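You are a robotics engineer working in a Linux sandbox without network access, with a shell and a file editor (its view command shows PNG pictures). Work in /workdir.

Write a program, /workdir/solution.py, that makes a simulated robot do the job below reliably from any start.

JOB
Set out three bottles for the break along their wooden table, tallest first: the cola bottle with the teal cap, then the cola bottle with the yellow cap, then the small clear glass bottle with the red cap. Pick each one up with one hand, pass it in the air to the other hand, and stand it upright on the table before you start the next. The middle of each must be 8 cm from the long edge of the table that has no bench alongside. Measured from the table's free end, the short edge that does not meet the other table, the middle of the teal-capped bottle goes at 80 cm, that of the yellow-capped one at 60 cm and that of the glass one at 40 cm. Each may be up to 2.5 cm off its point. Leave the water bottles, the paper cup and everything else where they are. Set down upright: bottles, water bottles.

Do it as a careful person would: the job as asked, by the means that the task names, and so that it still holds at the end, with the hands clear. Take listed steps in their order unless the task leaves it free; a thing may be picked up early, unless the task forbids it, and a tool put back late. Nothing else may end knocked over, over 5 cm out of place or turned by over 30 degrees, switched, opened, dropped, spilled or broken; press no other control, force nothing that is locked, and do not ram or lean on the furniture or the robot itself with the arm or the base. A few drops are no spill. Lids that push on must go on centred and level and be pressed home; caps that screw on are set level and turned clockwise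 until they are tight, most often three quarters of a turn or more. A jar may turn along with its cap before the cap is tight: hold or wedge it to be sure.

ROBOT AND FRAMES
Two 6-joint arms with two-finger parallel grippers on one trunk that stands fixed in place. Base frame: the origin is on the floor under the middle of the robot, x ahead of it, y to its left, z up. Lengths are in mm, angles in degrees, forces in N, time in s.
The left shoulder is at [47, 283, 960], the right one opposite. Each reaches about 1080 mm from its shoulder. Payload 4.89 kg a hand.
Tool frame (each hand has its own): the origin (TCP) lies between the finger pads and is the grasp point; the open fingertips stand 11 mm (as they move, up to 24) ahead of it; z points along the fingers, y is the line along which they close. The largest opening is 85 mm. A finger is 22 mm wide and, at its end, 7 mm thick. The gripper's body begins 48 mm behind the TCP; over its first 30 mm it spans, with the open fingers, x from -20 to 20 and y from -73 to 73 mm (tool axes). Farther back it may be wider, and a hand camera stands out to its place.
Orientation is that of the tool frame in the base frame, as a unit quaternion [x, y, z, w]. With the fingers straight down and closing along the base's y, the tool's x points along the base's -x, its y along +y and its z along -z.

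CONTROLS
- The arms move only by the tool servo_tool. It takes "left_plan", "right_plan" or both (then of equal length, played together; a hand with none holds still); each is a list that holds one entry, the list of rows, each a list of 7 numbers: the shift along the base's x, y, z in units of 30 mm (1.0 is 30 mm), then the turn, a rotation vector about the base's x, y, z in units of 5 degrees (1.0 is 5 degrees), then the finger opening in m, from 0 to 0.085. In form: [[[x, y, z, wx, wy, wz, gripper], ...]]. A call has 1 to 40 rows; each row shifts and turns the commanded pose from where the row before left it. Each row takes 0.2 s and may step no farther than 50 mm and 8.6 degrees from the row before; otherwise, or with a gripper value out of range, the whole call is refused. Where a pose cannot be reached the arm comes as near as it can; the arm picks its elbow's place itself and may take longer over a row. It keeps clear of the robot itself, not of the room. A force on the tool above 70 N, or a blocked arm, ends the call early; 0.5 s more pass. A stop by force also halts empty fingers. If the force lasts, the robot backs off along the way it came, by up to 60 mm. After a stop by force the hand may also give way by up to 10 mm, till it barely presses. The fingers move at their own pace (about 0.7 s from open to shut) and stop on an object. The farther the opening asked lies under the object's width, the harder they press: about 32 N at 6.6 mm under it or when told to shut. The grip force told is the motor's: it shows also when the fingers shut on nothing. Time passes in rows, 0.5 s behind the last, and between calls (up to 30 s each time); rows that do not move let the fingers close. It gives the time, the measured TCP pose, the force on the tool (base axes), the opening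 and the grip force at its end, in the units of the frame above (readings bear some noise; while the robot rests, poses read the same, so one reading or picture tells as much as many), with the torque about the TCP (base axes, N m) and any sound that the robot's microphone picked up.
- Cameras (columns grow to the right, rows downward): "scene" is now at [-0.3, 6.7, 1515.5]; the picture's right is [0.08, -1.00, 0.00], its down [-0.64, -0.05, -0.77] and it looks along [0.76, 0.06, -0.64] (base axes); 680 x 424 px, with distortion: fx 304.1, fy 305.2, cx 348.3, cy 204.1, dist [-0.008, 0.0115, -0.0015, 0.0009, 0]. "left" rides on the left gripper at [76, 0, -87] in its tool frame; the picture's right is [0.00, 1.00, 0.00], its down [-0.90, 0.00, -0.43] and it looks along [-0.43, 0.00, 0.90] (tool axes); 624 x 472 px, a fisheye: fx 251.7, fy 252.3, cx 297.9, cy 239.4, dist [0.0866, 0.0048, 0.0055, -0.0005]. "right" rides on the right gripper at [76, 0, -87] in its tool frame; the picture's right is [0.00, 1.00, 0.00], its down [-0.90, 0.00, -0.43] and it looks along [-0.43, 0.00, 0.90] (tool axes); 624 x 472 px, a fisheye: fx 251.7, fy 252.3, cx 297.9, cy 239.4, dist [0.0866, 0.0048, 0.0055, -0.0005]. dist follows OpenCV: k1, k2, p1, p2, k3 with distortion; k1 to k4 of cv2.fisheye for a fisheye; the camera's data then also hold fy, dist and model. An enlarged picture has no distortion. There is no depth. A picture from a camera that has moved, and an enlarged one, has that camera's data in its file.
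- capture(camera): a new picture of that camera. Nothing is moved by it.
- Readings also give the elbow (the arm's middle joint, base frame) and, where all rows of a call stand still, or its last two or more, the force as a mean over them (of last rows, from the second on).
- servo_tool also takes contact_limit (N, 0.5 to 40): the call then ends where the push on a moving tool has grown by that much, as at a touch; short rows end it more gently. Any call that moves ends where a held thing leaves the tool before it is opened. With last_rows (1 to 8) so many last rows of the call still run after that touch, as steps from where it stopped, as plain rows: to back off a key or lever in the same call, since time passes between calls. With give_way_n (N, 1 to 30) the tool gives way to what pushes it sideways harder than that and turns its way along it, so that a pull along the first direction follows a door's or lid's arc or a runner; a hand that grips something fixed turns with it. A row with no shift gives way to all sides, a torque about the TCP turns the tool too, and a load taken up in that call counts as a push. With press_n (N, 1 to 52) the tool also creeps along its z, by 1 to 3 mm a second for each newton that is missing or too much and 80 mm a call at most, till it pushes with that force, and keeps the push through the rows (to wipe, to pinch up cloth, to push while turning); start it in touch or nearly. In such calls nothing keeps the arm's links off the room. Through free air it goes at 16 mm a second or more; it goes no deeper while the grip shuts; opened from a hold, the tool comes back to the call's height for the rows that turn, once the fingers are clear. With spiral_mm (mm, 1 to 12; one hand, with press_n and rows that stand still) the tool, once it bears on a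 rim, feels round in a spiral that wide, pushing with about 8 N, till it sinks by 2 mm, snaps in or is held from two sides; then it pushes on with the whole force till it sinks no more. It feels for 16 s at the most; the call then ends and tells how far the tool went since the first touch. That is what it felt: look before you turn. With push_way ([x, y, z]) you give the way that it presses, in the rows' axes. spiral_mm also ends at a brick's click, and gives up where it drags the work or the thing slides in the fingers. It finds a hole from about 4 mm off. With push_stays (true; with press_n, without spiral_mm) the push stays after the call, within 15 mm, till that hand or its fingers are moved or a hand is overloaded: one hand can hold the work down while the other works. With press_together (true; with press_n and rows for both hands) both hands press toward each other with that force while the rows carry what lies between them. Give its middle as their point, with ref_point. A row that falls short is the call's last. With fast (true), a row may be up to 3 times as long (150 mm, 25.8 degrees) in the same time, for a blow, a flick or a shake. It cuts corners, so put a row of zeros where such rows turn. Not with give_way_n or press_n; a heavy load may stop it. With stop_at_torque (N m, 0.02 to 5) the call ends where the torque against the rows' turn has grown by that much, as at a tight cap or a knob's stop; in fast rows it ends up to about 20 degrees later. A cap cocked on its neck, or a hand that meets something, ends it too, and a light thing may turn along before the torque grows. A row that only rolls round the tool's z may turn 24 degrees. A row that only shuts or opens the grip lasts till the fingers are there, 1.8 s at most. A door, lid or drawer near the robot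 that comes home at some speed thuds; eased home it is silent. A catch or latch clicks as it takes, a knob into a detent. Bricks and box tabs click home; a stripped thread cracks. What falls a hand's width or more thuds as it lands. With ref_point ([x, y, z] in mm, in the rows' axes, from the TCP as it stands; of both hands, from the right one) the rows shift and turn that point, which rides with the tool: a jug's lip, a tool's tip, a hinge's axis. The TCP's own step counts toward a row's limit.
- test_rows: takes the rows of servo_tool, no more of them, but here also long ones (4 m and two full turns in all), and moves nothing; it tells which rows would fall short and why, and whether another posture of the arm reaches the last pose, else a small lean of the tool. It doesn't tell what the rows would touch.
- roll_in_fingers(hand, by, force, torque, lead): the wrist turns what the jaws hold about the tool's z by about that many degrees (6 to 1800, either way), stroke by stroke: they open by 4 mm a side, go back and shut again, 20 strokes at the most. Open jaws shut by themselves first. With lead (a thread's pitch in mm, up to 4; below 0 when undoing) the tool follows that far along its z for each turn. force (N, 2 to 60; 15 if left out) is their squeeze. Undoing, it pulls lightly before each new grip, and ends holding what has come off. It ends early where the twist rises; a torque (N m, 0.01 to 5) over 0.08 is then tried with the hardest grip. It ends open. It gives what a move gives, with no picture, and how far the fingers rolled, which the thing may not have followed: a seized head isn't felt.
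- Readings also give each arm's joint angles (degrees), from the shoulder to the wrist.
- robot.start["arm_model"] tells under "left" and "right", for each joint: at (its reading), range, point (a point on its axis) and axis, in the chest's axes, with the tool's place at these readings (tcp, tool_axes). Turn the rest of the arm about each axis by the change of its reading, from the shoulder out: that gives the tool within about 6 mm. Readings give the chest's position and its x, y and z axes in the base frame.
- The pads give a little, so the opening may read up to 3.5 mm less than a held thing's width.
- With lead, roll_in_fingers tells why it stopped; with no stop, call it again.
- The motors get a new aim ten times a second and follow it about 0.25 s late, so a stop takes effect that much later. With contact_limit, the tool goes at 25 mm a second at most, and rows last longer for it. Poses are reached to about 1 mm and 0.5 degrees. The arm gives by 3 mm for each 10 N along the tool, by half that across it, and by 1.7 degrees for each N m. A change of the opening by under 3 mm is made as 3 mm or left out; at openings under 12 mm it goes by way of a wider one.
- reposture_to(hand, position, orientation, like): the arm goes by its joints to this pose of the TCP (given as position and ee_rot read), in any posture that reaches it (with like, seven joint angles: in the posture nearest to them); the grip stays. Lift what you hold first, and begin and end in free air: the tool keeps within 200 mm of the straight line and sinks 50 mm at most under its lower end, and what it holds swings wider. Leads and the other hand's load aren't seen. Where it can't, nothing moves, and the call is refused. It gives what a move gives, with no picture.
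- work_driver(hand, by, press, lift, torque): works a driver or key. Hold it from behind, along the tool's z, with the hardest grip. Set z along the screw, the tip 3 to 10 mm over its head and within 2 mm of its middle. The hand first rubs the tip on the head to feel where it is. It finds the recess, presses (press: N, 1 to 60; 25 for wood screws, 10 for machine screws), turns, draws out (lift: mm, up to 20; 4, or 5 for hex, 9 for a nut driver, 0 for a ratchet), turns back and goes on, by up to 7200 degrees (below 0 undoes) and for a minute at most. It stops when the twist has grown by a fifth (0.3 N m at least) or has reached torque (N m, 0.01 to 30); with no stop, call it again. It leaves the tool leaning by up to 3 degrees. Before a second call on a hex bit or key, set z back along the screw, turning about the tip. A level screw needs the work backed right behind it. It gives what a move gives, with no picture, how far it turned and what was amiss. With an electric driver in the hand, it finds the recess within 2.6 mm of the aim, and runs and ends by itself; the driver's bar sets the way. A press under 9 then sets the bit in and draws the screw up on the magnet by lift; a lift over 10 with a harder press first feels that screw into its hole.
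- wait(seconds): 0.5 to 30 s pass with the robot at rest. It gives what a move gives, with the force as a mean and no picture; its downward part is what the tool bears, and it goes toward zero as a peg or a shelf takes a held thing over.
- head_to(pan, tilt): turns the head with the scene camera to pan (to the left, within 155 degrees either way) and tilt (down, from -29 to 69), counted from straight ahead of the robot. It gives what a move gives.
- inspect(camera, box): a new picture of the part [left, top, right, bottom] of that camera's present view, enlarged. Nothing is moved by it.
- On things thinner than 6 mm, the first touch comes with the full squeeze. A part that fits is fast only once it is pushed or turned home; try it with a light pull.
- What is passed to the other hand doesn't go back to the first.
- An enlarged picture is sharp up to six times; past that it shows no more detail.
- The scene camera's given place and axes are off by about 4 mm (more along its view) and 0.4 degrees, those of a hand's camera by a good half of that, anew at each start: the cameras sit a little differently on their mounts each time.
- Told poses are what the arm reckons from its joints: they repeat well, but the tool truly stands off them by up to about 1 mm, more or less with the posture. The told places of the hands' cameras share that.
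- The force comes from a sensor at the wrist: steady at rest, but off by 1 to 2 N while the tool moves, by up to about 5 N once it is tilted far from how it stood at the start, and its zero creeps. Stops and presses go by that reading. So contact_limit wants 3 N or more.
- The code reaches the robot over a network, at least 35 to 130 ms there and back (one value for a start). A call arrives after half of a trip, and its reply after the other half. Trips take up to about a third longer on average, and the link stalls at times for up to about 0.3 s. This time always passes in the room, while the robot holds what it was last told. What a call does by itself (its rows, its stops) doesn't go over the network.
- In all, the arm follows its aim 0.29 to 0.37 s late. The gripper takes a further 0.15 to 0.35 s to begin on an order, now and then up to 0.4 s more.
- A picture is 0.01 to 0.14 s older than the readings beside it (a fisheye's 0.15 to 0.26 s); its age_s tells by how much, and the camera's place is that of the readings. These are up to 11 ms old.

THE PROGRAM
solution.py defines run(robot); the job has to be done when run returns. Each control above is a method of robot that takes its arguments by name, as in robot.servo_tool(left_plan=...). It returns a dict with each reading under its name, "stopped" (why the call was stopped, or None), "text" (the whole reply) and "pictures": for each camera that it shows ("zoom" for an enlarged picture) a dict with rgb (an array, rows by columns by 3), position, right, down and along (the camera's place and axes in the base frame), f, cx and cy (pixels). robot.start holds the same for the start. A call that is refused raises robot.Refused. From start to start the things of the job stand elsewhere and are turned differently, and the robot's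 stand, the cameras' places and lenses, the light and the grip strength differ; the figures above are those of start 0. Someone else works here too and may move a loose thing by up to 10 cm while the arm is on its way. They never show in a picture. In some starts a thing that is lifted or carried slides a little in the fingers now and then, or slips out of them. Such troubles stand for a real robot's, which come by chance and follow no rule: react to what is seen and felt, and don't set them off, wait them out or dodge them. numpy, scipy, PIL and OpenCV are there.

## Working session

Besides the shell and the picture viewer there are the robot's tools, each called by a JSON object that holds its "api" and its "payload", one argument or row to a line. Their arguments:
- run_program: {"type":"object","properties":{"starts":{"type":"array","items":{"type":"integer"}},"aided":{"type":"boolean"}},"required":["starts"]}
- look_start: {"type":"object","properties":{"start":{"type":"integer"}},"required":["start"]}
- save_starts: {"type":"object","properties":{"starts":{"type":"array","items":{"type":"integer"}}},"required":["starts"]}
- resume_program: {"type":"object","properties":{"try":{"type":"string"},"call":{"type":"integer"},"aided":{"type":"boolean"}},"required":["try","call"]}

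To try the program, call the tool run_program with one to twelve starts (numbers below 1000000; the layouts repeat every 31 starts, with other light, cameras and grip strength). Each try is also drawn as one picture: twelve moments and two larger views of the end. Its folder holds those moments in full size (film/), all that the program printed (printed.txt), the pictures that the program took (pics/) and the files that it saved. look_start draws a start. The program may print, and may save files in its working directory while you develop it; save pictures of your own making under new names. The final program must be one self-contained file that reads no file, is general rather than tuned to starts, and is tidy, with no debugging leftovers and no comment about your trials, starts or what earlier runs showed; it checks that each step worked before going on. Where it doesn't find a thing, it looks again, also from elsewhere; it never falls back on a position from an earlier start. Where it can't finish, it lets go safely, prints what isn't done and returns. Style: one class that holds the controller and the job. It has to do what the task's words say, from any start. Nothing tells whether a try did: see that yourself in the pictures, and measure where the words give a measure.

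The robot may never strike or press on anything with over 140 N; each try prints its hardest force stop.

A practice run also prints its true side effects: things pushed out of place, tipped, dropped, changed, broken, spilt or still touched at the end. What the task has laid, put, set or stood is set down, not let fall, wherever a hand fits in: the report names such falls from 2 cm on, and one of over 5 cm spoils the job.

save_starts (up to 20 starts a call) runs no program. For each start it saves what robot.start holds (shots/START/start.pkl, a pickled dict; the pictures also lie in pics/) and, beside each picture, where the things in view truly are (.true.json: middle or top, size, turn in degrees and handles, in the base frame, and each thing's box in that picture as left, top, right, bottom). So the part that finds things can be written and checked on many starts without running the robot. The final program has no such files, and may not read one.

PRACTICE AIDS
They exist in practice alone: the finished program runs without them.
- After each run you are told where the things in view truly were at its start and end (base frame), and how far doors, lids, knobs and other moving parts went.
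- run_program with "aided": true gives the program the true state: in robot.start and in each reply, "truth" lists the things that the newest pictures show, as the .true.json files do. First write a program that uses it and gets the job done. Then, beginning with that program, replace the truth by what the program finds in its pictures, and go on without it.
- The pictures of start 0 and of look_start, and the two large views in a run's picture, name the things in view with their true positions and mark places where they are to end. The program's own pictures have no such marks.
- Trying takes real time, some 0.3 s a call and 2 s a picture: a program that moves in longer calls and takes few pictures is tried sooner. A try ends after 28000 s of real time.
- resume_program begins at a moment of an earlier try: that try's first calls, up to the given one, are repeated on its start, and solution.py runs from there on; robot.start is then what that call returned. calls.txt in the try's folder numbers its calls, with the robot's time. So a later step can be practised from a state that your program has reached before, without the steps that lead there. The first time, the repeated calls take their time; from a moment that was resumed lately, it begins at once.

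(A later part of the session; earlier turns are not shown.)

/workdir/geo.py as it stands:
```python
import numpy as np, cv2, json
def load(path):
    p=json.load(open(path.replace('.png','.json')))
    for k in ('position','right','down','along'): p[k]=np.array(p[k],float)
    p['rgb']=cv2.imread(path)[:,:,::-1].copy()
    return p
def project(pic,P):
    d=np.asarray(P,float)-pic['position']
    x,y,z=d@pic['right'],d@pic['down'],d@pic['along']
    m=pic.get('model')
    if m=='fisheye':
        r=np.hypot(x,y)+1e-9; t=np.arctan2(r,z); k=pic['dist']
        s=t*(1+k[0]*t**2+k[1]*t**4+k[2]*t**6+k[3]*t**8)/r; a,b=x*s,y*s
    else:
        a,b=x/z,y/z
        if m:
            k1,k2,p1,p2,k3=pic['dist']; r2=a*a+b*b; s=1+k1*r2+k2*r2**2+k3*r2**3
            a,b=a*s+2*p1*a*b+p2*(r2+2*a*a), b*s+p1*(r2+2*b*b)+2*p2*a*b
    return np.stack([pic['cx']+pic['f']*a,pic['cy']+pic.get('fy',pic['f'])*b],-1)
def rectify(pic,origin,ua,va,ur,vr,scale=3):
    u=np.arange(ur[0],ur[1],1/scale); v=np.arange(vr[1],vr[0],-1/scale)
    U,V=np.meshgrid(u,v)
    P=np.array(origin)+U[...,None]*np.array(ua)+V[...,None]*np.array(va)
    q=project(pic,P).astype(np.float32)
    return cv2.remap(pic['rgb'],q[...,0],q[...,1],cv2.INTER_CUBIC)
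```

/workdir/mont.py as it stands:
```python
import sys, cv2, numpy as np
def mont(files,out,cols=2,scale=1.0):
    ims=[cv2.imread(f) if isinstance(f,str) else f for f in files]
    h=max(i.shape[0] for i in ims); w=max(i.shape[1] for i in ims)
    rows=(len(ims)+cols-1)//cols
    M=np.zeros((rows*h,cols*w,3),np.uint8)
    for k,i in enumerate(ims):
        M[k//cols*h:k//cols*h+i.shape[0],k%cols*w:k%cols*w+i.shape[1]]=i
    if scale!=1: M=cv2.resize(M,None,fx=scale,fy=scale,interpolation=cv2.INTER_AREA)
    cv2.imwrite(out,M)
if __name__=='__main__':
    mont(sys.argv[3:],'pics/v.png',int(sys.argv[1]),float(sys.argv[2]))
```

View /workdir/pics/v1.png

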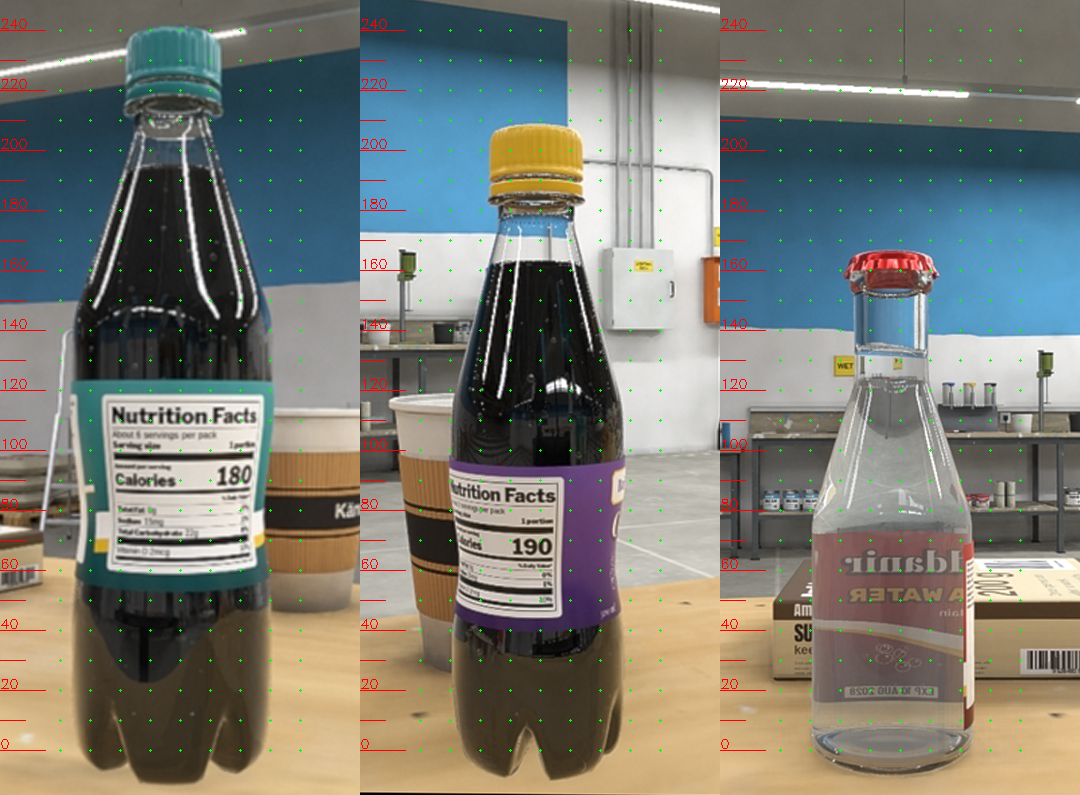

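```bash
cd /workdir; cat > core.py <<'E'
import numpy as np
import cv2
from scipy.spatial.distance import cdist
from scipy.spatial.transform import Rotation

TABLE_TOP = 760.0
SIDE = {"left": 1.0, "right": -1.0}
OTHER = {"left": "right", "right": "left"}
OPEN = 85.0
UPPER_ARM, FOREARM, ARM_OFFSET, WRIST, TOOL = 425.0, 392.0, 134.0, 100.0, 242.0
LIFT = 35.0
HOVER = np.array([-30.0, 0.0, 85.0])

BOTTLES = {
    "teal": dict(along=800, height=236, neck_grip=222, body_grip=105, neck=31, body=66,
                 profile=[(0, 33), (145, 33), (208, 14), (214, 16), (236, 16)]),
    "yellow": dict(along=600, height=208, neck_grip=194, body_grip=90, neck=31, body=58,
                   profile=[(0, 29), (115, 29), (178, 13), (185, 16), (208, 16)]),
    "glass": dict(along=400, height=165, neck_grip=150, body_grip=60, neck=28, body=54,
                  profile=[(0, 27), (75, 27), (130, 13), (153, 15), (165, 15)]),
}


class BottleJob:
    class Trouble(Exception):
        pass

    def __init__(self, robot):
        self.robot = robot
        self.state = robot.start
        self.jaws = {hand: OPEN for hand in SIDE}
        chest = np.array(robot.start["chest position"])
        self.shoulder = {h: chest + robot.start["arm_model"][h]["point"][0] for h in SIDE}
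        self.random = np.random.default_rng(0)
        self.places = {}
        self.clutter = np.zeros((0, 4))

    # ---- geometry
    @staticmethod
    def axes(poses):
        yaw, pitch = np.radians(poses[..., 3]), np.radians(poses[..., 4])
        z = np.stack([np.cos(pitch) * np.cos(yaw), np.cos(pitch) * np.sin(yaw), -np.sin(pitch)], -1)
        y = np.stack([-np.sin(yaw), np.cos(yaw), np.zeros_like(yaw)], -1)
        return np.stack([np.cross(y, z), y, z], -1)

    @staticmethod
    def shifted(poses, ahead=0.0, left=0.0, up=0.0):
        out = np.array(poses, float)
        yaw = np.radians(out[..., 3])
        out[..., 0] += ahead * np.cos(yaw) - left * np.sin(yaw)
        out[..., 1] += ahead * np.sin(yaw) + left * np.cos(yaw)
        out[..., 2] += up
        return out

    def pose(self, hand):
        _, y, z = Rotation.from_quat(self.state[hand + "_ee_rot"]).as_matrix().T
        yaw = np.arctan2(-y[0], y[1])
        pitch = np.arctan2(-z[2], z[0] * np.cos(yaw) + z[1] * np.sin(yaw))
        return np.r_[self.state[hand + "_position"], np.degrees([yaw, pitch])]

    @staticmethod
    def hand_balls(opening):
        half, out = opening / 2, 13 * np.sqrt(1 - (opening / OPEN) ** 2)
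        finger = [(x, half + 6, z + out, 8) for x in (-5, 5) for z in (5, -9)]
        finger += [(0, half + 12, out - 24, 15), (0, half + 15, out - 42, 18),
                   (0, half * 0.6 + 30, -62, 19), (0, half * 0.4 + 33, -86, 19)]
        mirrored = [(x, -y, z, r) for x, y, z, r in finger]
        palm = [(0, y, -80, 22) for y in (-20, 0, 20)]
        body = [(0, 0, z, 41) for z in (-112, -140, -170, -205, -242, -258)]
        camera = [(82, 0, -99, 23), (52, 0, -103, 11), (-42, 0, -105, 21)]
        return np.array(finger + mirrored + palm + body + camera, float)

    def arm_balls(self, hand, poses, opening):
        side, base = SIDE[hand], self.shoulder[hand]
        axes = self.axes(poses)
        z = axes[..., 2]
        wrist = poses[:, :3] - TOOL * z
        flat = wrist[:, :2] - base[:2]
        span = np.maximum(np.linalg.norm(flat, axis=1), ARM_OFFSET + 1)
        swing = np.arctan2(flat[:, 1], flat[:, 0]) + side * np.arcsin(ARM_OFFSET / span)
        ahead = np.stack([np.cos(swing), np.sin(swing), 0 * swing], -1)
        across = np.stack([-np.sin(swing), np.cos(swing), 0 * swing], -1)
        link = np.cross(z, across)
        bend = np.linalg.norm(link, axis=1)
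        link /= np.maximum(bend, 1e-6)[:, None]
        joint = wrist - WRIST * link
        far, high = ((joint - base) * ahead).sum(1), joint[:, 2] - base[2]
        reach = np.hypot(far, high)
        cosine = (reach ** 2 + UPPER_ARM ** 2 - FOREARM ** 2) / (2 * reach * UPPER_ARM)
        rise = np.arctan2(high, far) + np.arccos(np.clip(cosine, -1, 1))
        elbow = base + UPPER_ARM * (np.cos(rise)[:, None] * ahead + np.sin(rise)[:, None] * [0, 0, 1])
        outward = side * across
        fore = joint + 127 * outward - elbow
        turn = np.degrees(np.arctan2((fore * ahead).sum(1), fore[:, 2])
                          - np.arctan2((link * ahead).sum(1), link[:, 2])) + 90
        slack = np.min([UPPER_ARM + FOREARM - reach, reach - 200, 300 * (bend - 0.35),
                        3 * (268 - turn), 3 * (turn - 40)], 0)
        own = self.hand_balls(opening)
        centres = [poses[:, None, :3] + np.einsum("nij,kj->nki", axes, own[:, :3])]
        links = [wrist - d * link for d in (35, 70, 100, 118)]
        links += [joint + d * outward for d in (45, 90, 127, 145)]
        links += [elbow + f * fore for f in np.linspace(0.3, 0.9, 7)]
        centres.append(np.stack(links, 1))
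        return np.concatenate(centres, 1), np.r_[own[:, 3], np.full(len(links), 43.0)], slack

    @staticmethod
    def bottle_balls(name, foot, axis=(0.0, 0.0, 1.0)):
        spec = BOTTLES[name]
        heights = np.linspace(spec["body"] * 0.35, spec["height"] - 9, 10)
        radii = np.interp(heights, *np.array(spec["profile"]).T) + 1
        return np.c_[np.asarray(foot) + heights[:, None] * np.asarray(axis), radii]

    def obstacles(self, without=None, arm=None):
        balls = [self.clutter]
        balls += [self.bottle_balls(n, *p) for n, p in self.places.items() if n != without]
        if arm:
            centres, radii, _ = self.arm_balls(arm, self.pose(arm)[None], OPEN)
            balls.append(np.c_[centres[0], radii])
        return np.concatenate(balls)

    @staticmethod
    def gap(centres, radii, balls):
        if not len(balls):
            return np.full(len(centres), 500.0)
        apart = (cdist(centres.reshape(-1, 3), balls[:, :3]) - balls[:, 3]).min(1)
        return (apart.reshape(centres.shape[:2]) - radii).min(1)

    def room(self, hand, poses, balls, opening=OPEN, load=None):
        flat = np.reshape(poses, (-1, 5))
        centres, radii, slack = self.arm_balls(hand, flat, opening)
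        inside = (centres[..., :2] - self.corner) @ self.inward
        over = np.hypot(np.maximum(centres[..., 2] - TABLE_TOP, 0), np.minimum(inside, 0)) - radii
        room = np.minimum(self.gap(centres, radii, balls), over.min(1) + 15)
        if load is not None:
            held = flat[:, None, :3] + np.einsum("nij,kj->nki", self.axes(flat), load[:, :3])
            room = np.minimum(room, self.gap(held, load[:, 3], balls))
        room = np.minimum(room, np.where(slack < 1, slack - 1, 14 + 2 * slack))
        return room.reshape(np.shape(poses)[:-1])

    # ---- motion
    def call(self, control, **arguments):
        reply = getattr(self.robot, control)(**arguments)
        if "left_position" in reply:
            self.state = reply
        return reply

    @staticmethod
    def along_path(points, step, turn):
        points = np.asarray(points, float)
        legs = np.diff(points, axis=0)
        rows = np.maximum(np.linalg.norm(legs[:, :3], axis=1) / step, np.linalg.norm(legs[:, 3:], axis=1) / turn)
        return np.r_[0, np.cumsum(rows + 1e-6)]

    def move(self, paths, step=40.0, turn=7.0, **options):
        points = {h: np.vstack([self.pose(h), p]) for h, p in paths.items()}
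        marks = {h: self.along_path(p, step, turn) for h, p in points.items()}
        count = int(np.ceil(max(m[-1] for m in marks.values()))) + 1
        pace = np.r_[0.5, np.ones(count - 2), 0.5] if count > 2 else np.ones(count)
        share = np.cumsum(pace) / pace.sum()
        poses = {h: np.stack([np.interp(share * marks[h][-1], marks[h], c) for c in p.T], -1)
                 for h, p in points.items()}
        for first in range(0, count, 40):
            plans = {h + "_plan": [self.rows(h, p[first:first + 40])] for h, p in poses.items()}
            if self.call("servo_tool", **plans, **options)["stopped"]:
                return False
        return all(np.linalg.norm(self.pose(h)[:3] - p[-1, :3]) < 8 for h, p in poses.items())

    def rows(self, hand, poses):
        shifts = np.diff(np.vstack([self.state[hand + "_position"], poses[:, :3]]), axis=0)
        turned = Rotation.concatenate([Rotation.from_quat([self.state[hand + "_ee_rot"]]),
                                       Rotation.from_matrix(self.axes(poses))])
        turns = (turned[1:] * turned[:-1].inv()).as_rotvec(degrees=True)
        return np.c_[shifts / 30, turns / 5, np.full(len(poses), self.jaws[hand] / 1000)].tolist()

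    def set_jaws(self, hand, opening):
        self.jaws[hand] = opening
        self.call("servo_tool", **{hand + "_plan": [[[0.0] * 6 + [opening / 1000]] * 3]})
        return self.state[hand + "_width"]

    def route(self, hand, goal, balls, load=None):
        start = self.pose(hand)
        opening = min(self.state[hand + "_width"], OPEN)
        wanted = min(30.0, self.room(hand, np.array([start, goal]), balls, opening, load).min() - 2)
        share = np.linspace(0, 1, 10)[1:, None]
        best, best_cost, best_room = np.array([2 * start + goal, start + 2 * goal]) / 3, np.inf, 0
        spread = np.array([110, 110, 110, 20, 0.0] if load is None else [70, 70, 0, 20, 0.0])
        for scale in (0, 1, 1, 0.6, 0.3, 0.15):
            vias = best + scale * spread * self.random.normal(size=(60 if scale else 1, 2, 5))
            points = np.concatenate([np.tile(start, (len(vias), 1, 1)), vias, np.tile(goal, (len(vias), 1, 1))], 1)
            legs = np.diff(points, axis=1)
            poses = (points[:, :-1, None] + share * legs[:, :, None]).reshape(len(vias), -1, 5)
            room = self.room(hand, poses, balls, opening, load)
            if not scale and room.min() >= wanted:
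                return [goal], room.min()
            cost = (np.linalg.norm(legs * [1, 1, 1, 2, 2], axis=2).sum(1)
                    + 30 * np.maximum(wanted - room.min(1), 0) + 3 * np.maximum(30 - room, 0).mean(1))
            if load is not None:
                cost += 5 * np.maximum(45 - (poses[..., :2] - self.corner) @ self.inward, 0).max(1)
            k = cost.argmin()
            if cost[k] < best_cost:
                best, best_cost, best_room = vias[k], cost[k], room[k].min()
        return [*best, goal], best_room

    def travel(self, hand, goal, name=None, load=None):
        path, room = self.route(hand, goal, self.obstacles(name, OTHER[hand]), load)
        print('  travel', hand, np.round(path).tolist(), 'room', round(room))
        if room < 3:
            raise self.Trouble(f"no clear way for the {hand} hand")
        return self.move({hand: path}, *((40.0, 7.0) if load is None else (25.0, 5.0)))

    def park_pose(self, hand):
        return np.array([600.0, 600.0 * SIDE[hand], 1090.0, 0.0, 35.0])

    # ---- planning
    def goal(self, name):
        return self.corner + 80 * self.inward + BOTTLES[name]["along"] * self.lengthwise

    def bearing(self, hand, point):
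        flat = np.asarray(point)[..., :2] - self.shoulder[hand][:2]
        return np.degrees(np.arctan2(flat[..., 1], flat[..., 0]))

    def fan(self, hand, point, pitches):
        yaws = self.bearing(hand, point) + np.arange(-50, 51, 5.0)
        return np.array([[*point, yaw, pitch] for pitch in pitches for yaw in yaws])

    def plan_pick(self, hand, name):
        foot = self.places[name][0]
        grips = self.fan(hand, foot + [0, 0, BOTTLES[name]["neck_grip"]], (20, 25, 30, 35))
        way = np.stack([self.shifted(grips, *(f * HOVER)) for f in (0, 0.5, 1)] + [self.shifted(grips, up=LIFT)], 1)
        room = self.room(hand, way, self.obstacles(name)).min(1)
        score = np.minimum(room, 40) - 0.1 * np.abs(grips[:, 3] - self.bearing(hand, foot)) - 0.2 * np.abs(grips[:, 4] - 30)
        k = score.argmax()
        print('  pick', np.round(grips[k]), 'room', round(room[k]))
        return grips[k], room[k]

    def plan_pass(self, name, giver, pitch):
        spec, taker, goal = BOTTLES[name], OTHER[giver], self.goal(name)
        balls = self.obstacles(name)
        best = (-np.inf,)
        for deep, aside in [(d, a) for d in (0, 40) for a in (0, 40, -40, 80, -80, 130, -130)]:
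            foot = np.r_[goal + deep * self.inward + aside * self.lengthwise, TABLE_TOP + LIFT]
            own = self.bottle_balls(name, foot)
            free = self.gap(own[None, :, :3], own[:, 3], balls)[0]
            gives = self.fan(giver, foot + [0, 0, spec["neck_grip"]], (pitch,))
            takes = self.fan(taker, foot + [0, 0, spec["body_grip"]], (25, 30))
            ends = np.array(takes)
            ends[:, :3] = np.r_[goal, TABLE_TOP + spec["body_grip"]]
            ends = ends[:, None] + np.arange(-40, 41, 10)[:, None] * [0, 0, 0, 1, 0]
            end_room = self.room(taker, ends, balls).max(1)
            give_room = self.room(giver, np.stack([gives, self.shifted(gives, -60, 0, 60)], 1), balls).min(1)
            take_room = self.room(taker, np.stack([takes, self.shifted(takes, -90)], 1), balls).min(1)
            centres, radii, _ = self.arm_balls(taker, takes, OPEN)
            others, _, _ = self.arm_balls(giver, gives, OPEN)
            for give, other, room in zip(gives, others, give_room):
                if room < 5:
                    continue
                between = self.gap(centres, radii, np.c_[other, radii])
                rooms = np.min([between, take_room, end_room, np.full(len(takes), min(room, free))], 0)
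                score = (np.minimum(rooms, 35) + 0.1 * np.minimum(between, 60) + 0.1 * np.minimum(end_room, 40)
                         - 0.04 * np.hypot(deep, aside) - 0.08 * np.abs(np.abs(takes[:, 3] - give[3]) - 90))
                k = score.argmax()
                if score[k] > best[0]:
                    best = (score[k], give, takes[k], rooms[k], between[k])
        print('  pass', np.round(best[1]), np.round(best[2]), 'room', round(best[3]), round(best[4]))
        return best[1:4]

    def plan_stand(self, hand, name):
        now = self.pose(hand)
        ends = self.fan(hand, np.r_[self.goal(name), TABLE_TOP + BOTTLES[name]["body_grip"]], (now[4],))
        room = self.room(hand, np.stack([ends, self.shifted(ends, up=LIFT), self.shifted(ends, -80, 0, 20)], 1), self.obstacles(name)).min(1)
        k = (np.minimum(room, 35) - 0.1 * np.abs(ends[:, 3] - now[3])).argmax()
        print('  stand', np.round(ends[k]), 'room', round(room[k]))
        return ends[k], room[k]

    def load_of(self, hand, name, foot):
        pose, balls = self.pose(hand), self.bottle_balls(name, foot)
        balls[:, :3] = (balls[:, :3] - pose[:3]) @ self.axes(pose)
        return balls
E
cat > aided.py <<'E'

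    # ---- aided
    def truth(self):
        r=self.call('capture',camera='scene'); out={}
        for t in r['truth']:
            if 'table' in t['name']:
                self.corner=np.array([t['top'][0]-250,t['top'][1]+1100.]); self.inward=np.array([1.,0]); self.lengthwise=np.array([0,-1.])
            if 'soda' in t['name']:
                n=min(BOTTLES,key=lambda n:abs(BOTTLES[n]['height']-t['size'][2]))
                out[n]=t
        return out
    def look(self):
        for n,t in self.truth().items():
            self.places[n]=(np.array([*t['centre'][:2],TABLE_TOP]),np.array([0,0,1.]))
    def log(self,tag,name):
        s=self.state
        t=[t for t in s.get('truth',[]) if 'soda' in t['name'] and abs(BOTTLES[name]['height']-t['size'][2])<8]
        print(f"{s['clock']:6.1f} {tag:9s}",*[f"{h[0]} {np.round(self.pose(h),1).tolist()} w{s[h+'_width']} F{s[h+'_contact_force']} g{s[h+'_grasp_force']}" for h in SIDE], s['stopped'] or '', [k for k in s if 'reach' in k or 'sound' in k or 'clear' in k])
        t=self.truth().get(name)
        if t: print('         truth',t['centre'],'tilt',t['tilt'],t['foot_top_z'])
    def one(self,name):
        spec=BOTTLES[name]; print('==',name)
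        self.look()
        for _ in range(3):
            grip,room=self.plan_pick('left',name); old=self.places[name][0]
            self.travel('left',self.shifted(grip,*HOVER)); self.log('hover',name)
            self.call('capture',camera='left')
            self.look()
            if np.linalg.norm(old-self.places[name][0])<3: break
            print('  MOVED',old,self.places[name][0])
        self.move({'left':[grip]},25); self.log('at',name)
        self.call('capture',camera='left')
        self.set_jaws('left',0); self.log('shut',name)
        load=self.load_of('left',name,self.places[name][0])
        self.move({'left':[self.shifted(grip,up=LIFT)]},15); self.log('lifted',name)
        give,take,room=self.plan_pass(name,'left',grip[4])
        self.travel('left',give,name,load); self.log('carried',name)
        if self.state['left_width']<15: raise self.Trouble('lost')
        self.places[name]=(give[:3]-[0,0,spec['neck_grip']],np.array([0,0,1.]))
        self.travel('right',self.shifted(take,-90)); self.log('before',name)
        self.call('capture',camera='right')
        self.move({'right':[take]},25); self.log('around',name)
        self.set_jaws('right',0); self.log('both',name)
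        self.call('capture',camera='right')
        if self.state['right_width']<15: raise self.Trouble('lost')
        load=self.load_of('right',name,self.places[name][0])
        self.set_jaws('left',OPEN); self.log('passed',name)
        self.move({'left':[self.shifted(give,-60,0,60)]},30)
        self.travel('left',self.park_pose('left')); self.log('away',name)
        end,room=self.plan_stand('right',name)
        self.travel('right',self.shifted(end,up=LIFT),name,load); self.log('over',name)
        if self.state['right_width']<15: raise self.Trouble('lost')
        self.move({'right':[self.shifted(end,up=-10)]},4,contact_limit=4); self.log('down',name)
        self.set_jaws('right',OPEN); self.log('open',name)
        self.move({'right':[self.shifted(self.pose('right'),-80,0,20)]},25)
        self.look()
        self.travel('right',self.park_pose('right')); self.log('done',name)
        print('  goal',self.goal(name))
    def run(self):
        self.truth()
        self.move({h:[np.r_[self.pose(h)[:2]*[0,1]+[560,0],1110,0,90],self.park_pose(h)] for h in SIDE})
        self.call('head_to',pan=8,tilt=35)
        for n in BOTTLES: self.one(n)


def run(robot):
    job=BottleJob(robot)
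    try: job.run()
    except job.Trouble as e: print('TROUBLE',e)
E
cat core.py aided.py > solution.py
cat > plantest.py <<'E'
import pickle, json, numpy as np, time, sys
from solution import *
class R: pass
for s in range(21):
    r=R(); r.start=pickle.load(open(f'shots/{s}/start.pkl','rb'))
    j=BottleJob(r)
    for c in ['scene','left','right']:
        for t in json.load(open(f'shots/{s}/pics/000_{c}.true.json'))['things']:
            if 'table' in t['name']:
                j.corner=np.array([t['top'][0]-250,t['top'][1]+1100.]); j.inward=np.array([1.,0]); j.lengthwise=np.array([0,-1.])
            if 'soda' in t['name']:
                n=min(BOTTLES,key=lambda n:abs(BOTTLES[n]['height']-t['size'][2]))
                j.places[n]=(np.array([*t['centre'][:2],TABLE_TOP]),np.array([0,0,1.]))
    t0=time.time(); line=f'{s:2d} '
    import io, contextlib
    for n in BOTTLES:
        with contextlib.redirect_stdout(io.StringIO()):
            g,room=j.plan_pick('left',n); a,b,r2=j.plan_pass(n,'left',g[4])
        line+=f'| {g[3]:4.0f} {g[4]:.0f} r{room:3.0f}; {np.round(a[:2]-j.goal(n))} {a[3]:4.0f} {b[3]:3.0f} {b[4]:.0f} r{r2:3.0f}'
        j.places[n]=(np.r_[j.goal(n),TABLE_TOP],np.array([0,0,1.]))
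    print(line,round(time.time()-t0,1))
E
python3 plantest.py
```

```text
 0 |  -29 30 r115; [0. 0.]  -91  54 25 r 38|  -21 30 r 61; [ 0. 80.]  -76  67 25 r 31|   -7 30 r120; [ 0. 40.]  -66  70 25 r 19 0.7
 1 |  -18 30 r192; [0. 0.]  -85  60 25 r 38|   -1 30 r112; [ 0. 80.]  -69  70 25 r 28|   10 30 r120; [0. 0.]  -61  56 25 r  7 0.8
 2 |  -22 30 r102; [0. 0.]  -87  57 25 r 37|   11 30 r 48; [ 0. 80.]  -72  68 25 r 28|   -7 30 r120; [ 0. 40.]  -61  70 25 r 18 0.7
 3 |  -27 30 r139; [0. 0.]  -91  54 25 r 38|   -1 30 r 49; [ 0. 80.]  -76  67 25 r 31|  -13 30 r120; [ 0. 40.]  -66  70 25 r 19 0.7
 4 |  -27 30 r 61; [0. 0.]  -79  63 25 r 37|  -21 30 r 57; [ 0. 80.]  -75  70 25 r 32|   -8 30 r123; [ 0. 40.]  -65  68 25 r 19 0.7
 5 |  -32 30 r147; [0. 0.]  -86  56 25 r 37|  -12 30 r 41; [ 0. 80.]  -70  67 25 r 26|  -12 30 r 92; [ 0. 40.]  -58  69 25 r 14 0.7
 6 |  -27 30 r184; [0. 0.]  -91  54 25 r 38|  -15 30 r 63; [ 0. 80.]  -76  67 25 r 31|   -4 30 r120; [ 0. 40.]  -66  70 25 r 19 0.7
 7 |  -11 30 r 44; [0. 0.]  -77  67 25 r 37|   -4 30 r 72; [ 0. 80.]  -72  68 25 r 28|    5 30 r120; [ 0. 40.]  -61  70 25 r 18 0.7
 8 |  -15 30 r 46; [0. 0.]  -87  57 25 r 37|   -7 35 r 38; [ 0. 80.]  -72  68 25 r 28|   -3 30 r150; [ 0. 40.]  -61  70 25 r 18 0.6
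 9 |  -21 30 r111; [0. 0.]  -79  63 25 r 37|  -15 30 r 45; [ 0. 80.]  -75  70 25 r 32|  -10 30 r120; [ 0. 40.]  -65  68 25 r 19 0.6
10 |  -14 30 r 91; [ 0. 80.]  -74  68 25 r 36|  -10 30 r 51; [ 0. 80.]  -74  69 25 r 30|    3 30 r120; [ 0. 40.]  -64  67 25 r 17 0.6
11 |  -31 30 r 91; [0. 0.]  -79  63 25 r 37|  -41 30 r 45; [ 0. 80.]  -75  70 25 r 32|  -16 30 r122; [ 0. 40.]  -65  68 25 r 19 0.7
12 |  -18 30 r122; [0. 0.]  -91  54 25 r 38|  -10 30 r 63; [ 0. 80.]  -76  67 25 r 31|    0 30 r121; [ 0. 40.]  -66  70 25 r 19 0.7
13 |  -15 30 r160; [0. 0.]  -85  60 25 r 38|   -2 30 r 60; [ 0. 80.]  -69  70 25 r 28|    5 30 r120; [0. 0.]  -61  56 25 r  7 0.7
14 |  -21 30 r156; [0. 0.]  -87  57 25 r 37|   11 30 r 47; [ 0. 80.]  -72  68 25 r 28|   -7 30 r120; [ 0. 40.]  -61  70 25 r 18 0.7
15 |  -17 30 r155; [0. 0.]  -79  63 25 r 37|   -6 30 r 81; [ 0. 80.]  -75  70 25 r 32|    4 30 r120; [ 0. 40.]  -65  68 25 r 19 0.7
16 |  -13 30 r 58; [0. 0.]  -87  57 25 r 37|   -5 30 r 45; [ 0. 80.]  -72  68 25 r 28|    1 30 r120; [ 0. 40.]  -61  70 25 r 18 0.7
17 |  -26 30 r194; [0. 0.]  -89  53 25 r 36|  -14 35 r 44; [ 0. 80.]  -73  70 25 r 30|   -6 30 r132; [ 0. 40.]  -62  67 25 r 16 0.7
18 |  -22 30 r112; [0. 0.]  -79  63 25 r 37|  -12 35 r 48; [ 0. 80.]  -75  70 25 r 32|   -9 30 r128; [ 0. 40.]  -65  68 25 r 19 0.7
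19 |  -16 30 r109; [0. 0.]  -77  67 25 r 37|   -5 30 r 68; [ 0. 80.]  -72  68 25 r 28|    2 30 r120; [ 0. 40.]  -61  70 25 r 18 0.7
20 |  -19 30 r190; [0. 0.]  -79  63 25 r 37|    2 30 r 45; [ 0. 80.]  -75  70 25 r 32|    4 30 r124; [ 0. 40.]  -65  68 25 r 19 0.7
```

```bash
cd /workdir; cat > ov.py <<'E'
from geo import *
from mont import mont
from solution import *
from scipy.spatial.transform import Rotation as Rot
out=[]
for f,p,q in [('016_zoom',[640.0, -0.5, 1099.9],[0.421, 0.732, -0.264, 0.466]),('020_zoom',[640.3, -0.0, 1099.8],[0.73, 0.422, 0.0, 0.537]),('014_zoom',[640.0, -0.5, 1099.9],[0.421, 0.732, -0.264, 0.466])]:
    pic=load(f'runs/005_start0/pics/{f}.png'); im=pic['rgb'][:,:,::-1].copy()
    im=(255*(im/255.)**0.6).astype(np.uint8)
    b=BottleJob.hand_balls(85.); P=np.array(p)+Rot.from_quat(q).apply(b[:,:3])
    uv=project(pic,P); r=b[:,3]*pic['f']/((P-pic['position'])@pic['along'])
    im2=im.copy()
    for (u,v),rr in zip(uv,r): cv2.circle(im2,(int(u),int(v)),int(rr),(0,255,0),1)
    out+=[im,im2]
mont(out,'pics/v.png',2)
E
python3 ov.py
```

```text
(no output)
```

View /workdir/pics/v.png

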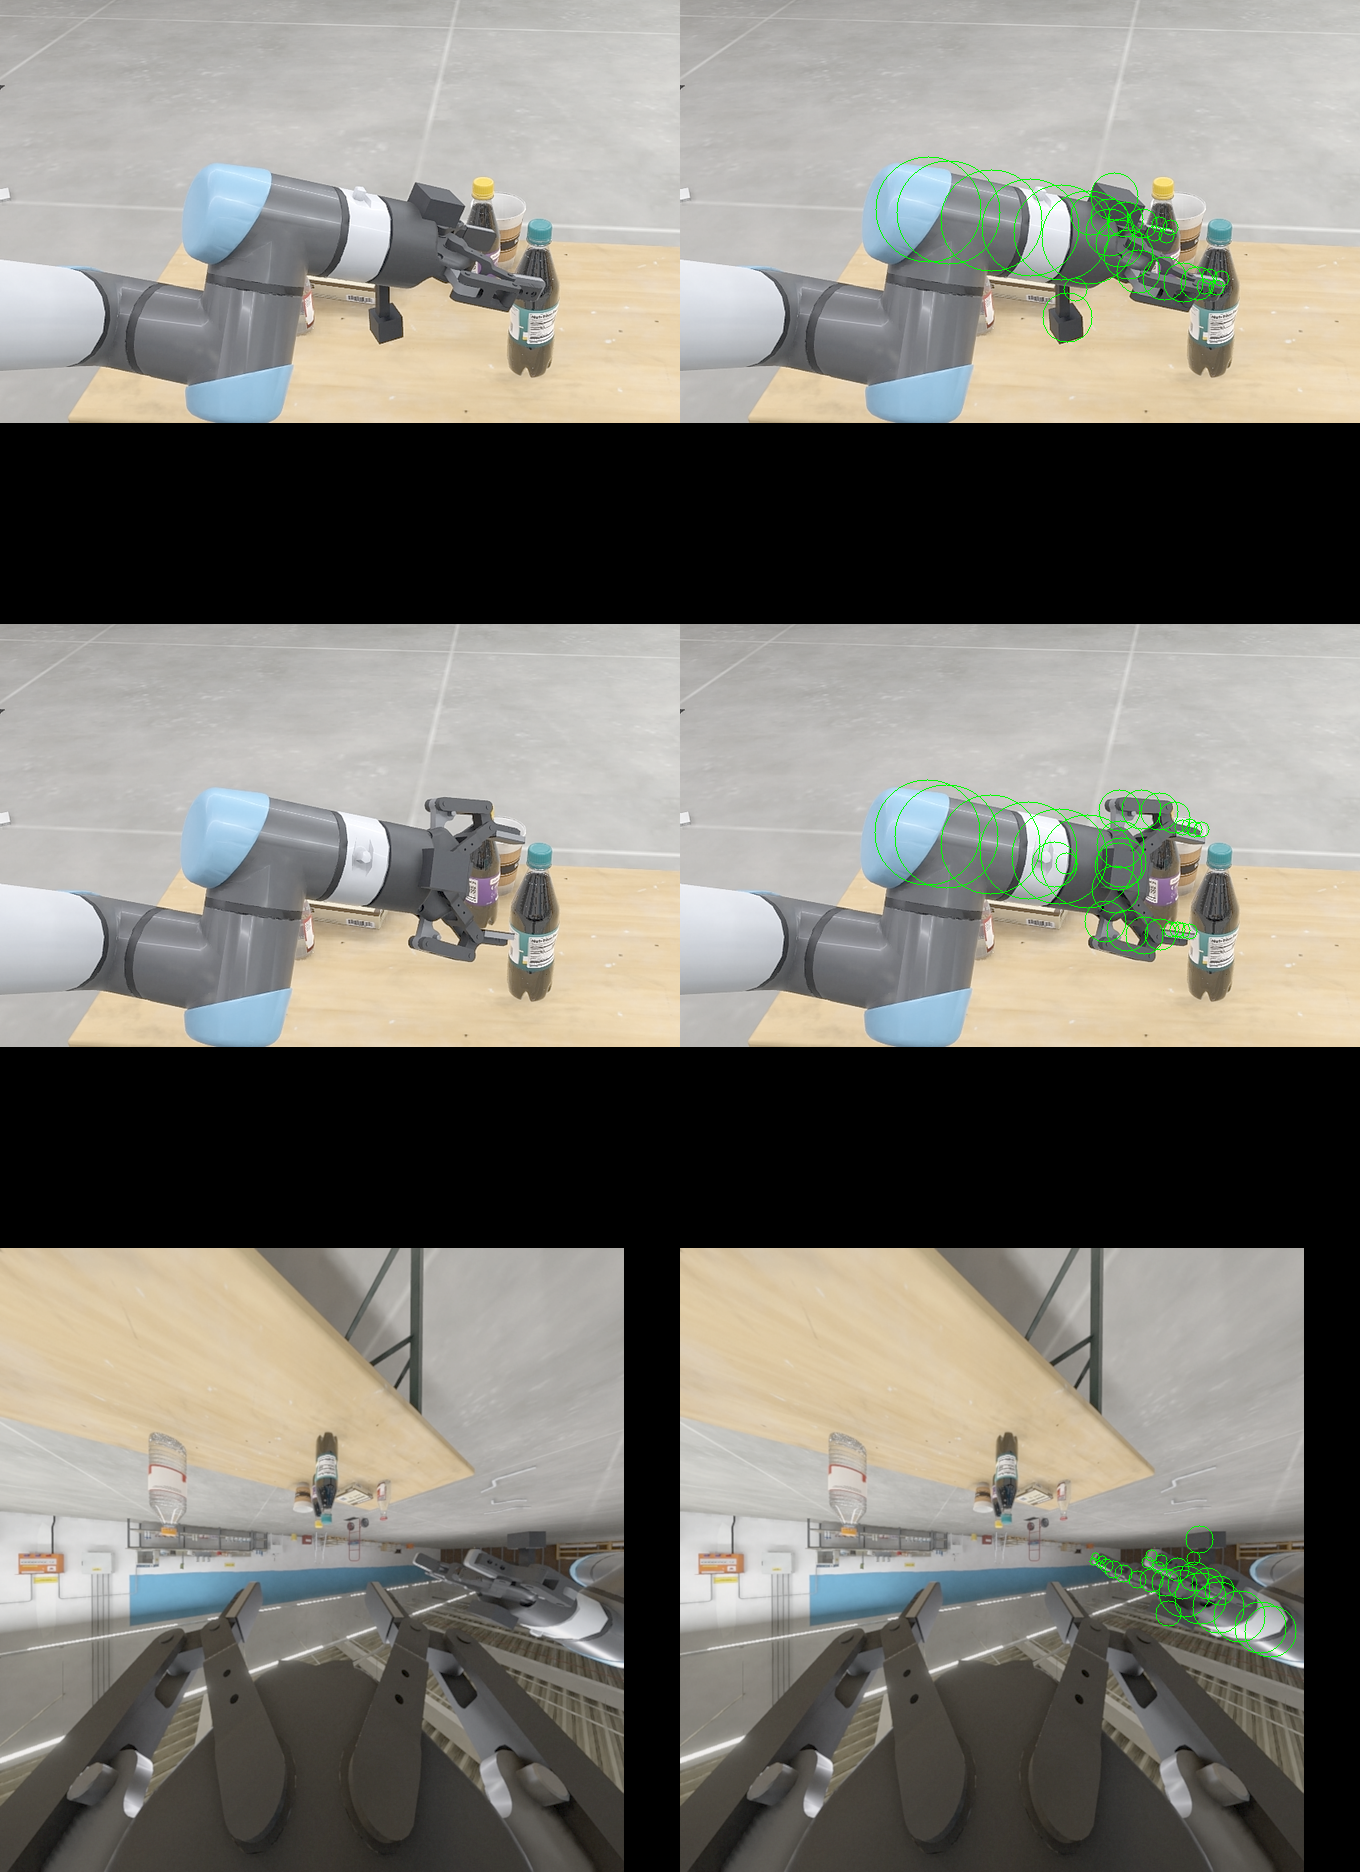

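```bash
cd /workdir; python3 - <<'E'
s=open('core.py').read()
s=s.replace("(0, half + 15, out - 42, 18),","(0, half + 19, out - 40, 18),")
s=s.replace("(-112, -140, -170, -205, -242, -258)","(-112, -140, -170, -205, -242, -268)")
s=s.replace("(-42, 0, -105, 21)","(-42, 0, -96, 21)")
s=s.replace("(35, 70, 100, 118)","(35, 70, 100, 126)").replace("(45, 90, 127, 145)","(45, 90, 127, 152)")
open('core.py','w').write(s)
E
cat core.py aided.py > solution.py
```

```text
(no output)
```

{"api": "run_program", "payload": {
  "starts": [0],
  "aided": true
}}

```text
start 0: the program ran to its end; ended at 144 s after 114 calls; force stops 0; side effects: none; picture: runs/006_start0/film.png
truly, at the start (base frame, mm): soda bottle middle [887.0, -44.0, 876.0], turned 65.0 degrees; far break table top [980.0, -530.0, 760.0], turned 0.0 degrees; soda bottle middle [1049.0, 34.0, 862.0], turned -28.0 degrees; soda water bottle middle [948.0, 308.0, 842.0], turned 59.0 degrees; lid middle [887.0, -44.0, 988.0], turned 66.0 degrees
truly, at the end (base frame, mm): soda bottle middle [810.0, -229.0, 876.0], turned 5.0 degrees; far break table top [980.0, -530.0, 760.0], turned 0.0 degrees; soda bottle middle [810.0, -30.0, 862.0], turned -107.0 degrees; soda water bottle middle [810.0, 169.0, 842.0], turned -46.0 degrees; lid middle [990.0, -739.0, 1070.0], turned 0.0 degrees; lid middle [810.0, -229.0, 988.0], turned 5.0 degrees
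[]
         truth [809.0, 209.0, 878.0] tilt 0 [795.0, 960.0]
  travel right [[644.0, -221.0, 972.0, -3.0, 32.0], [677.0, 62.0, 919.0, 67.0, 28.0], [779.0, 125.0, 855.0, 70.0, 25.0]] room 17
 118.3 before    l [809.2, 210.7, 945.2, -65.4, 29.6] w29.4 F[1.1, 0.1, -2.9] g31.6 r [779.4, 125.2, 855.3, 70.1, 25.3] w85.2 F[0.4, -2.4, 1.4] g0.0  []
         truth [809.0, 209.0, 877.0] tilt 0 [795.0, 960.0]
 120.2 around    l [809.1, 210.7, 945.2, -65.4, 29.6] w29.4 F[1.1, 0.4, -3.0] g31.9 r [809.5, 209.9, 854.8, 70.1, 24.9] w85.2 F[0.0, -2.6, 1.6] g0.1  []
         truth [809.0, 209.0, 877.0] tilt 0 [795.0, 960.0]
 122.2 both      l [809.2, 210.5, 945.3, -65.4, 29.6] w29.4 F[0.9, 0.6, -2.5] g32.1 r [809.7, 209.9, 854.8, 70.0, 24.9] w53.6 F[0.5, -2.6, 1.5] g31.2  []
         truth [809.0, 209.0, 878.0] tilt 0 [795.0, 960.0]
 124.2 passed    l [809.4, 210.4, 944.7, -65.4, 29.6] w85.2 F[1.0, 0.3, 0.8] g0.0 r [809.8, 210.1, 854.3, 70.0, 24.9] w53.6 F[0.1, -2.4, 1.4] g32.0  []
         truth [809.0, 209.0, 877.0] tilt 0 [795.0, 960.0]
  travel left [[600.0, 600.0, 1090.0, 0.0, 35.0]] room 76
 128.8 away      l [599.7, 600.2, 1090.4, -0.3, 35.0] w85.2 F[2.1, -1.4, 0.6] g0.0 r [809.8, 210.0, 854.1, 70.0, 24.9] w53.6 F[0.0, -2.5, 1.3] g31.3  []
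         truth [809.0, 210.0, 877.0] tilt 0 [795.0, 960.0]
  stand [810. 170. 820.  23.  25.] room 36
  travel right [[810.0, 170.0, 855.0, 23.0, 25.0]] room 26
 131.8 over      l [600.0, 600.9, 1090.2, -0.2, 35.0] w85.2 F[2.3, -1.9, 0.4] g0.0 r [810.0, 170.1, 855.7, 23.2, 24.7] w53.6 F[0.1, -2.0, 1.3] g31.4  []
         truth [809.0, 170.0, 879.0] tilt 0 [796.0, 961.0]
 135.0 down      l [599.9, 600.8, 1090.3, -0.2, 35.0] w85.2 F[2.5, -1.6, 0.4] g0.1 r [810.5, 169.7, 819.7, 23.3, 24.9] w53.6 F[0.3, -1.6, 1.6] g31.3 stopped in row 13 (right hand): the force on the tool changed by as much as was asked; the commanded pose now lies on the row's line, as far along as the tool got []
         truth [810.0, 170.0, 843.0] tilt 1 [760.0, 925.0]
 137.0 open      l [599.9, 600.8, 1090.3, -0.2, 35.0] w85.2 F[2.8, -1.7, 0.5] g0.1 r [809.5, 169.7, 819.8, 23.2, 24.8] w85.2 F[0.0, -2.2, 1.2] g0.0  []
         truth [810.0, 169.0, 842.0] tilt 0 [760.0, 925.0]
  travel right [[600.0, -600.0, 1090.0, 0.0, 35.0]] room 36
 143.8 done      l [600.0, 600.7, 1090.3, -0.2, 35.0] w85.2 F[2.9, -1.6, 0.7] g0.1 r [600.1, -599.7, 1089.8, 0.2, 35.2] w85.2 F[-0.1, -1.8, 0.7] g0.1  []
         truth [810.0, 169.0, 842.0] tilt 0 [760.0, 925.0]
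  goal [810. 170.]
```

```bash
cd /workdir; cut -c1-210 runs/006_start0/printed.txt | head -48
```

```text
== teal
  pick [887. -44. 982. -29.  30.] room 115
  travel left [[861.0, -29.0, 1067.0, -29.0, 30.0]] room 67
  10.3 hover     l [861.6, -27.6, 1066.6, -28.8, 29.7] w85.2 F[1.3, -1.4, 0.4] g0.0 r [599.7, -599.2, 1090.5, 0.2, 34.9] w85.2 F[0.1, -0.9, 1.2] g0.0  []
         truth [887.0, -44.0, 876.0] tilt 0 [760.0, 993.0]
  12.2 at        l [886.5, -43.9, 982.1, -29.4, 30.0] w85.2 F[2.2, -1.7, 0.3] g0.0 r [599.6, -599.3, 1090.5, 0.2, 34.9] w85.2 F[0.4, -1.0, 1.1] g0.1  []
         truth [887.0, -44.0, 876.0] tilt 0 [760.0, 993.0]
  15.4 shut      l [886.7, -44.5, 982.1, -29.4, 30.0] w30.7 F[1.8, -0.7, 0.7] g31.4 r [599.6, -599.2, 1090.5, 0.2, 34.9] w85.2 F[0.2, -0.9, 1.3] g0.2  []
         truth [887.0, -45.0, 877.0] tilt 0 [760.0, 993.0]
  16.9 lifted    l [886.7, -44.5, 1016.0, -29.5, 30.1] w30.7 F[1.2, -1.0, -5.1] g31.7 r [599.8, -599.2, 1090.4, 0.2, 34.9] w85.2 F[0.3, -1.2, 1.2] g0.1  []
         truth [887.0, -45.0, 910.0] tilt 0 [794.0, 1027.0]
  pass [ 810. -230. 1017.  -91.   30.] [ 810. -230.  900.   54.   25.] room 35 35
  travel left [[810.0, -230.0, 1017.0, -91.0, 30.0]] room 74
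  20.8 carried   l [810.2, -230.1, 1018.4, -90.9, 29.9] w30.7 F[0.3, 1.0, -4.6] g32.0 r [599.7, -599.4, 1090.4, 0.2, 34.9] w85.2 F[0.2, -1.1, 1.1] g0.0  []
         truth [811.0, -232.0, 913.0] tilt 1 [796.0, 1030.0]
  travel right [[757.0, -303.0, 900.0, 54.0, 25.0]] room 55
  23.8 before    l [810.4, -229.6, 1018.1, -90.8, 29.9] w30.7 F[-0.3, 1.0, -4.4] g31.8 r [758.0, -303.6, 900.8, 54.0, 25.5] w85.2 F[-0.1, -2.8, 1.7] g0.0  []
         truth [811.0, -231.0, 912.0] tilt 1 [795.0, 1030.0]
  25.6 around    l [810.4, -229.6, 1018.1, -90.9, 29.9] w30.7 F[-0.4, 1.4, -4.4] g31.3 r [809.7, -229.8, 899.9, 54.2, 24.7] w85.2 F[0.1, -2.7, 1.9] g0.2  []
         truth [811.0, -231.0, 913.0] tilt 1 [796.0, 1030.0]
  27.6 both      l [810.0, -229.7, 1017.6, -90.9, 30.1] w30.7 F[0.1, 1.2, -4.5] g32.4 r [810.3, -230.3, 899.5, 54.1, 24.5] w61.7 F[0.2, -2.9, 2.0] g32.1  []
         truth [811.0, -230.0, 912.0] tilt 1 [795.0, 1029.0]
  30.5 passed    l [810.2, -229.9, 1017.4, -91.0, 29.9] w85.2 F[-0.1, 1.4, 0.8] g0.0 r [810.5, -229.9, 898.5, 54.1, 24.8] w61.7 F[0.4, -2.5, 1.9] g31.4  []
         truth [811.0, -230.0, 911.0] tilt 1 [794.0, 1028.0]
  travel left [[600.0, 600.0, 1090.0, 0.0, 35.0]] room 84
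  37.0 away      l [600.5, 599.3, 1090.9, -0.4, 35.3] w85.2 F[1.2, -1.6, 0.5] g0.2 r [810.5, -229.8, 898.5, 54.2, 24.7] w61.7 F[0.2, -2.5, 1.5] g31.2  []
         truth [811.0, -230.0, 911.0] tilt 1 [794.0, 1028.0]
  stand [ 810. -230.  865.   54.   25.] room 64
  travel right [[810.0, -230.0, 900.0, 54.0, 25.0]] room 97
  39.2 over      l [601.0, 599.7, 1091.2, -0.2, 35.2] w85.2 F[1.6, -1.9, 0.5] g0.1 r [809.8, -229.8, 901.0, 54.1, 24.7] w61.7 F[0.0, -2.6, 1.5] g31.5  []
         truth [810.0, -230.0, 914.0] tilt 1 [797.0, 1031.0]
  42.5 down      l [600.9, 599.8, 1091.2, -0.2, 35.2] w85.2 F[1.9, -1.7, 0.6] g0.0 r [810.0, -229.5, 863.7, 54.2, 24.7] w61.1 F[1.6, -2.4, 1.3] g31.3 stopped in row 13 (right hand): the force on the tool change
         truth [810.0, -229.0, 877.0] tilt 0 [760.0, 994.0]
  45.5 open      l [600.8, 599.8, 1091.2, -0.2, 35.2] w85.2 F[1.9, -1.9, 0.6] g0.0 r [809.1, -230.8, 862.5, 54.2, 24.7] w85.2 F[0.2, -2.4, 1.7] g0.1  []
         truth [810.0, -229.0, 876.0] tilt 0 [760.0, 993.0]
  travel right [[600.0, -600.0, 1090.0, 0.0, 35.0]] room 55
  50.5 done      l [600.9, 599.7, 1091.2, -0.2, 35.2] w85.2 F[1.6, -1.8, 0.6] g0.0 r [599.4, -599.5, 1089.5, 0.2, 35.2] w85.2 F[-0.2, -1.1, 1.5] g0.1  []
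         truth [810.0, -229.0, 876.0] tilt 0 [760.0, 993.0]
  goal [ 810. -230.]
== yellow
  pick [1049.   34.  954.  -21.   30.] room 61
  travel left [[1021.0, 45.0, 1039.0, -21.0, 30.0]] room 67
  56.1 hover     l [1020.3, 45.8, 1039.1, -21.2, 30.2] w85.2 F[1.9, -2.0, -0.1] g0.1 r [599.6, -599.5, 1089.4, 0.2, 35.2] w85.2 F[0.0, -1.2, 1.7] g0.1  []
         truth [1049.0, 34.0, 862.0] tilt 0 [760.0, 965.0]
  58.0 at        l [1049.5, 34.5, 954.6, -21.2, 29.9] w85.2 F[1.9, -1.3, 0.9] g0.1 r [599.6, -599.6, 1089.5, 0.2, 35.2] w85.2 F[0.0, -1.4, 1.6] g0.0  []
         truth [1049.0, 34.0, 862.0] tilt 0 [760.0, 965.0]
  61.2 shut      l [1049.6, 34.0, 954.1, -21.1, 30.0] w30.7 F[1.7, -0.4, 0.3] g31.6 r [599.6, -599.5, 1089.4, 0.2, 35.2] w85.2 F[-0.2, -1.2, 1.7] g0.0  []
         truth [1049.0, 34.0, 862.0] tilt 0 [760.0, 965.0]
```

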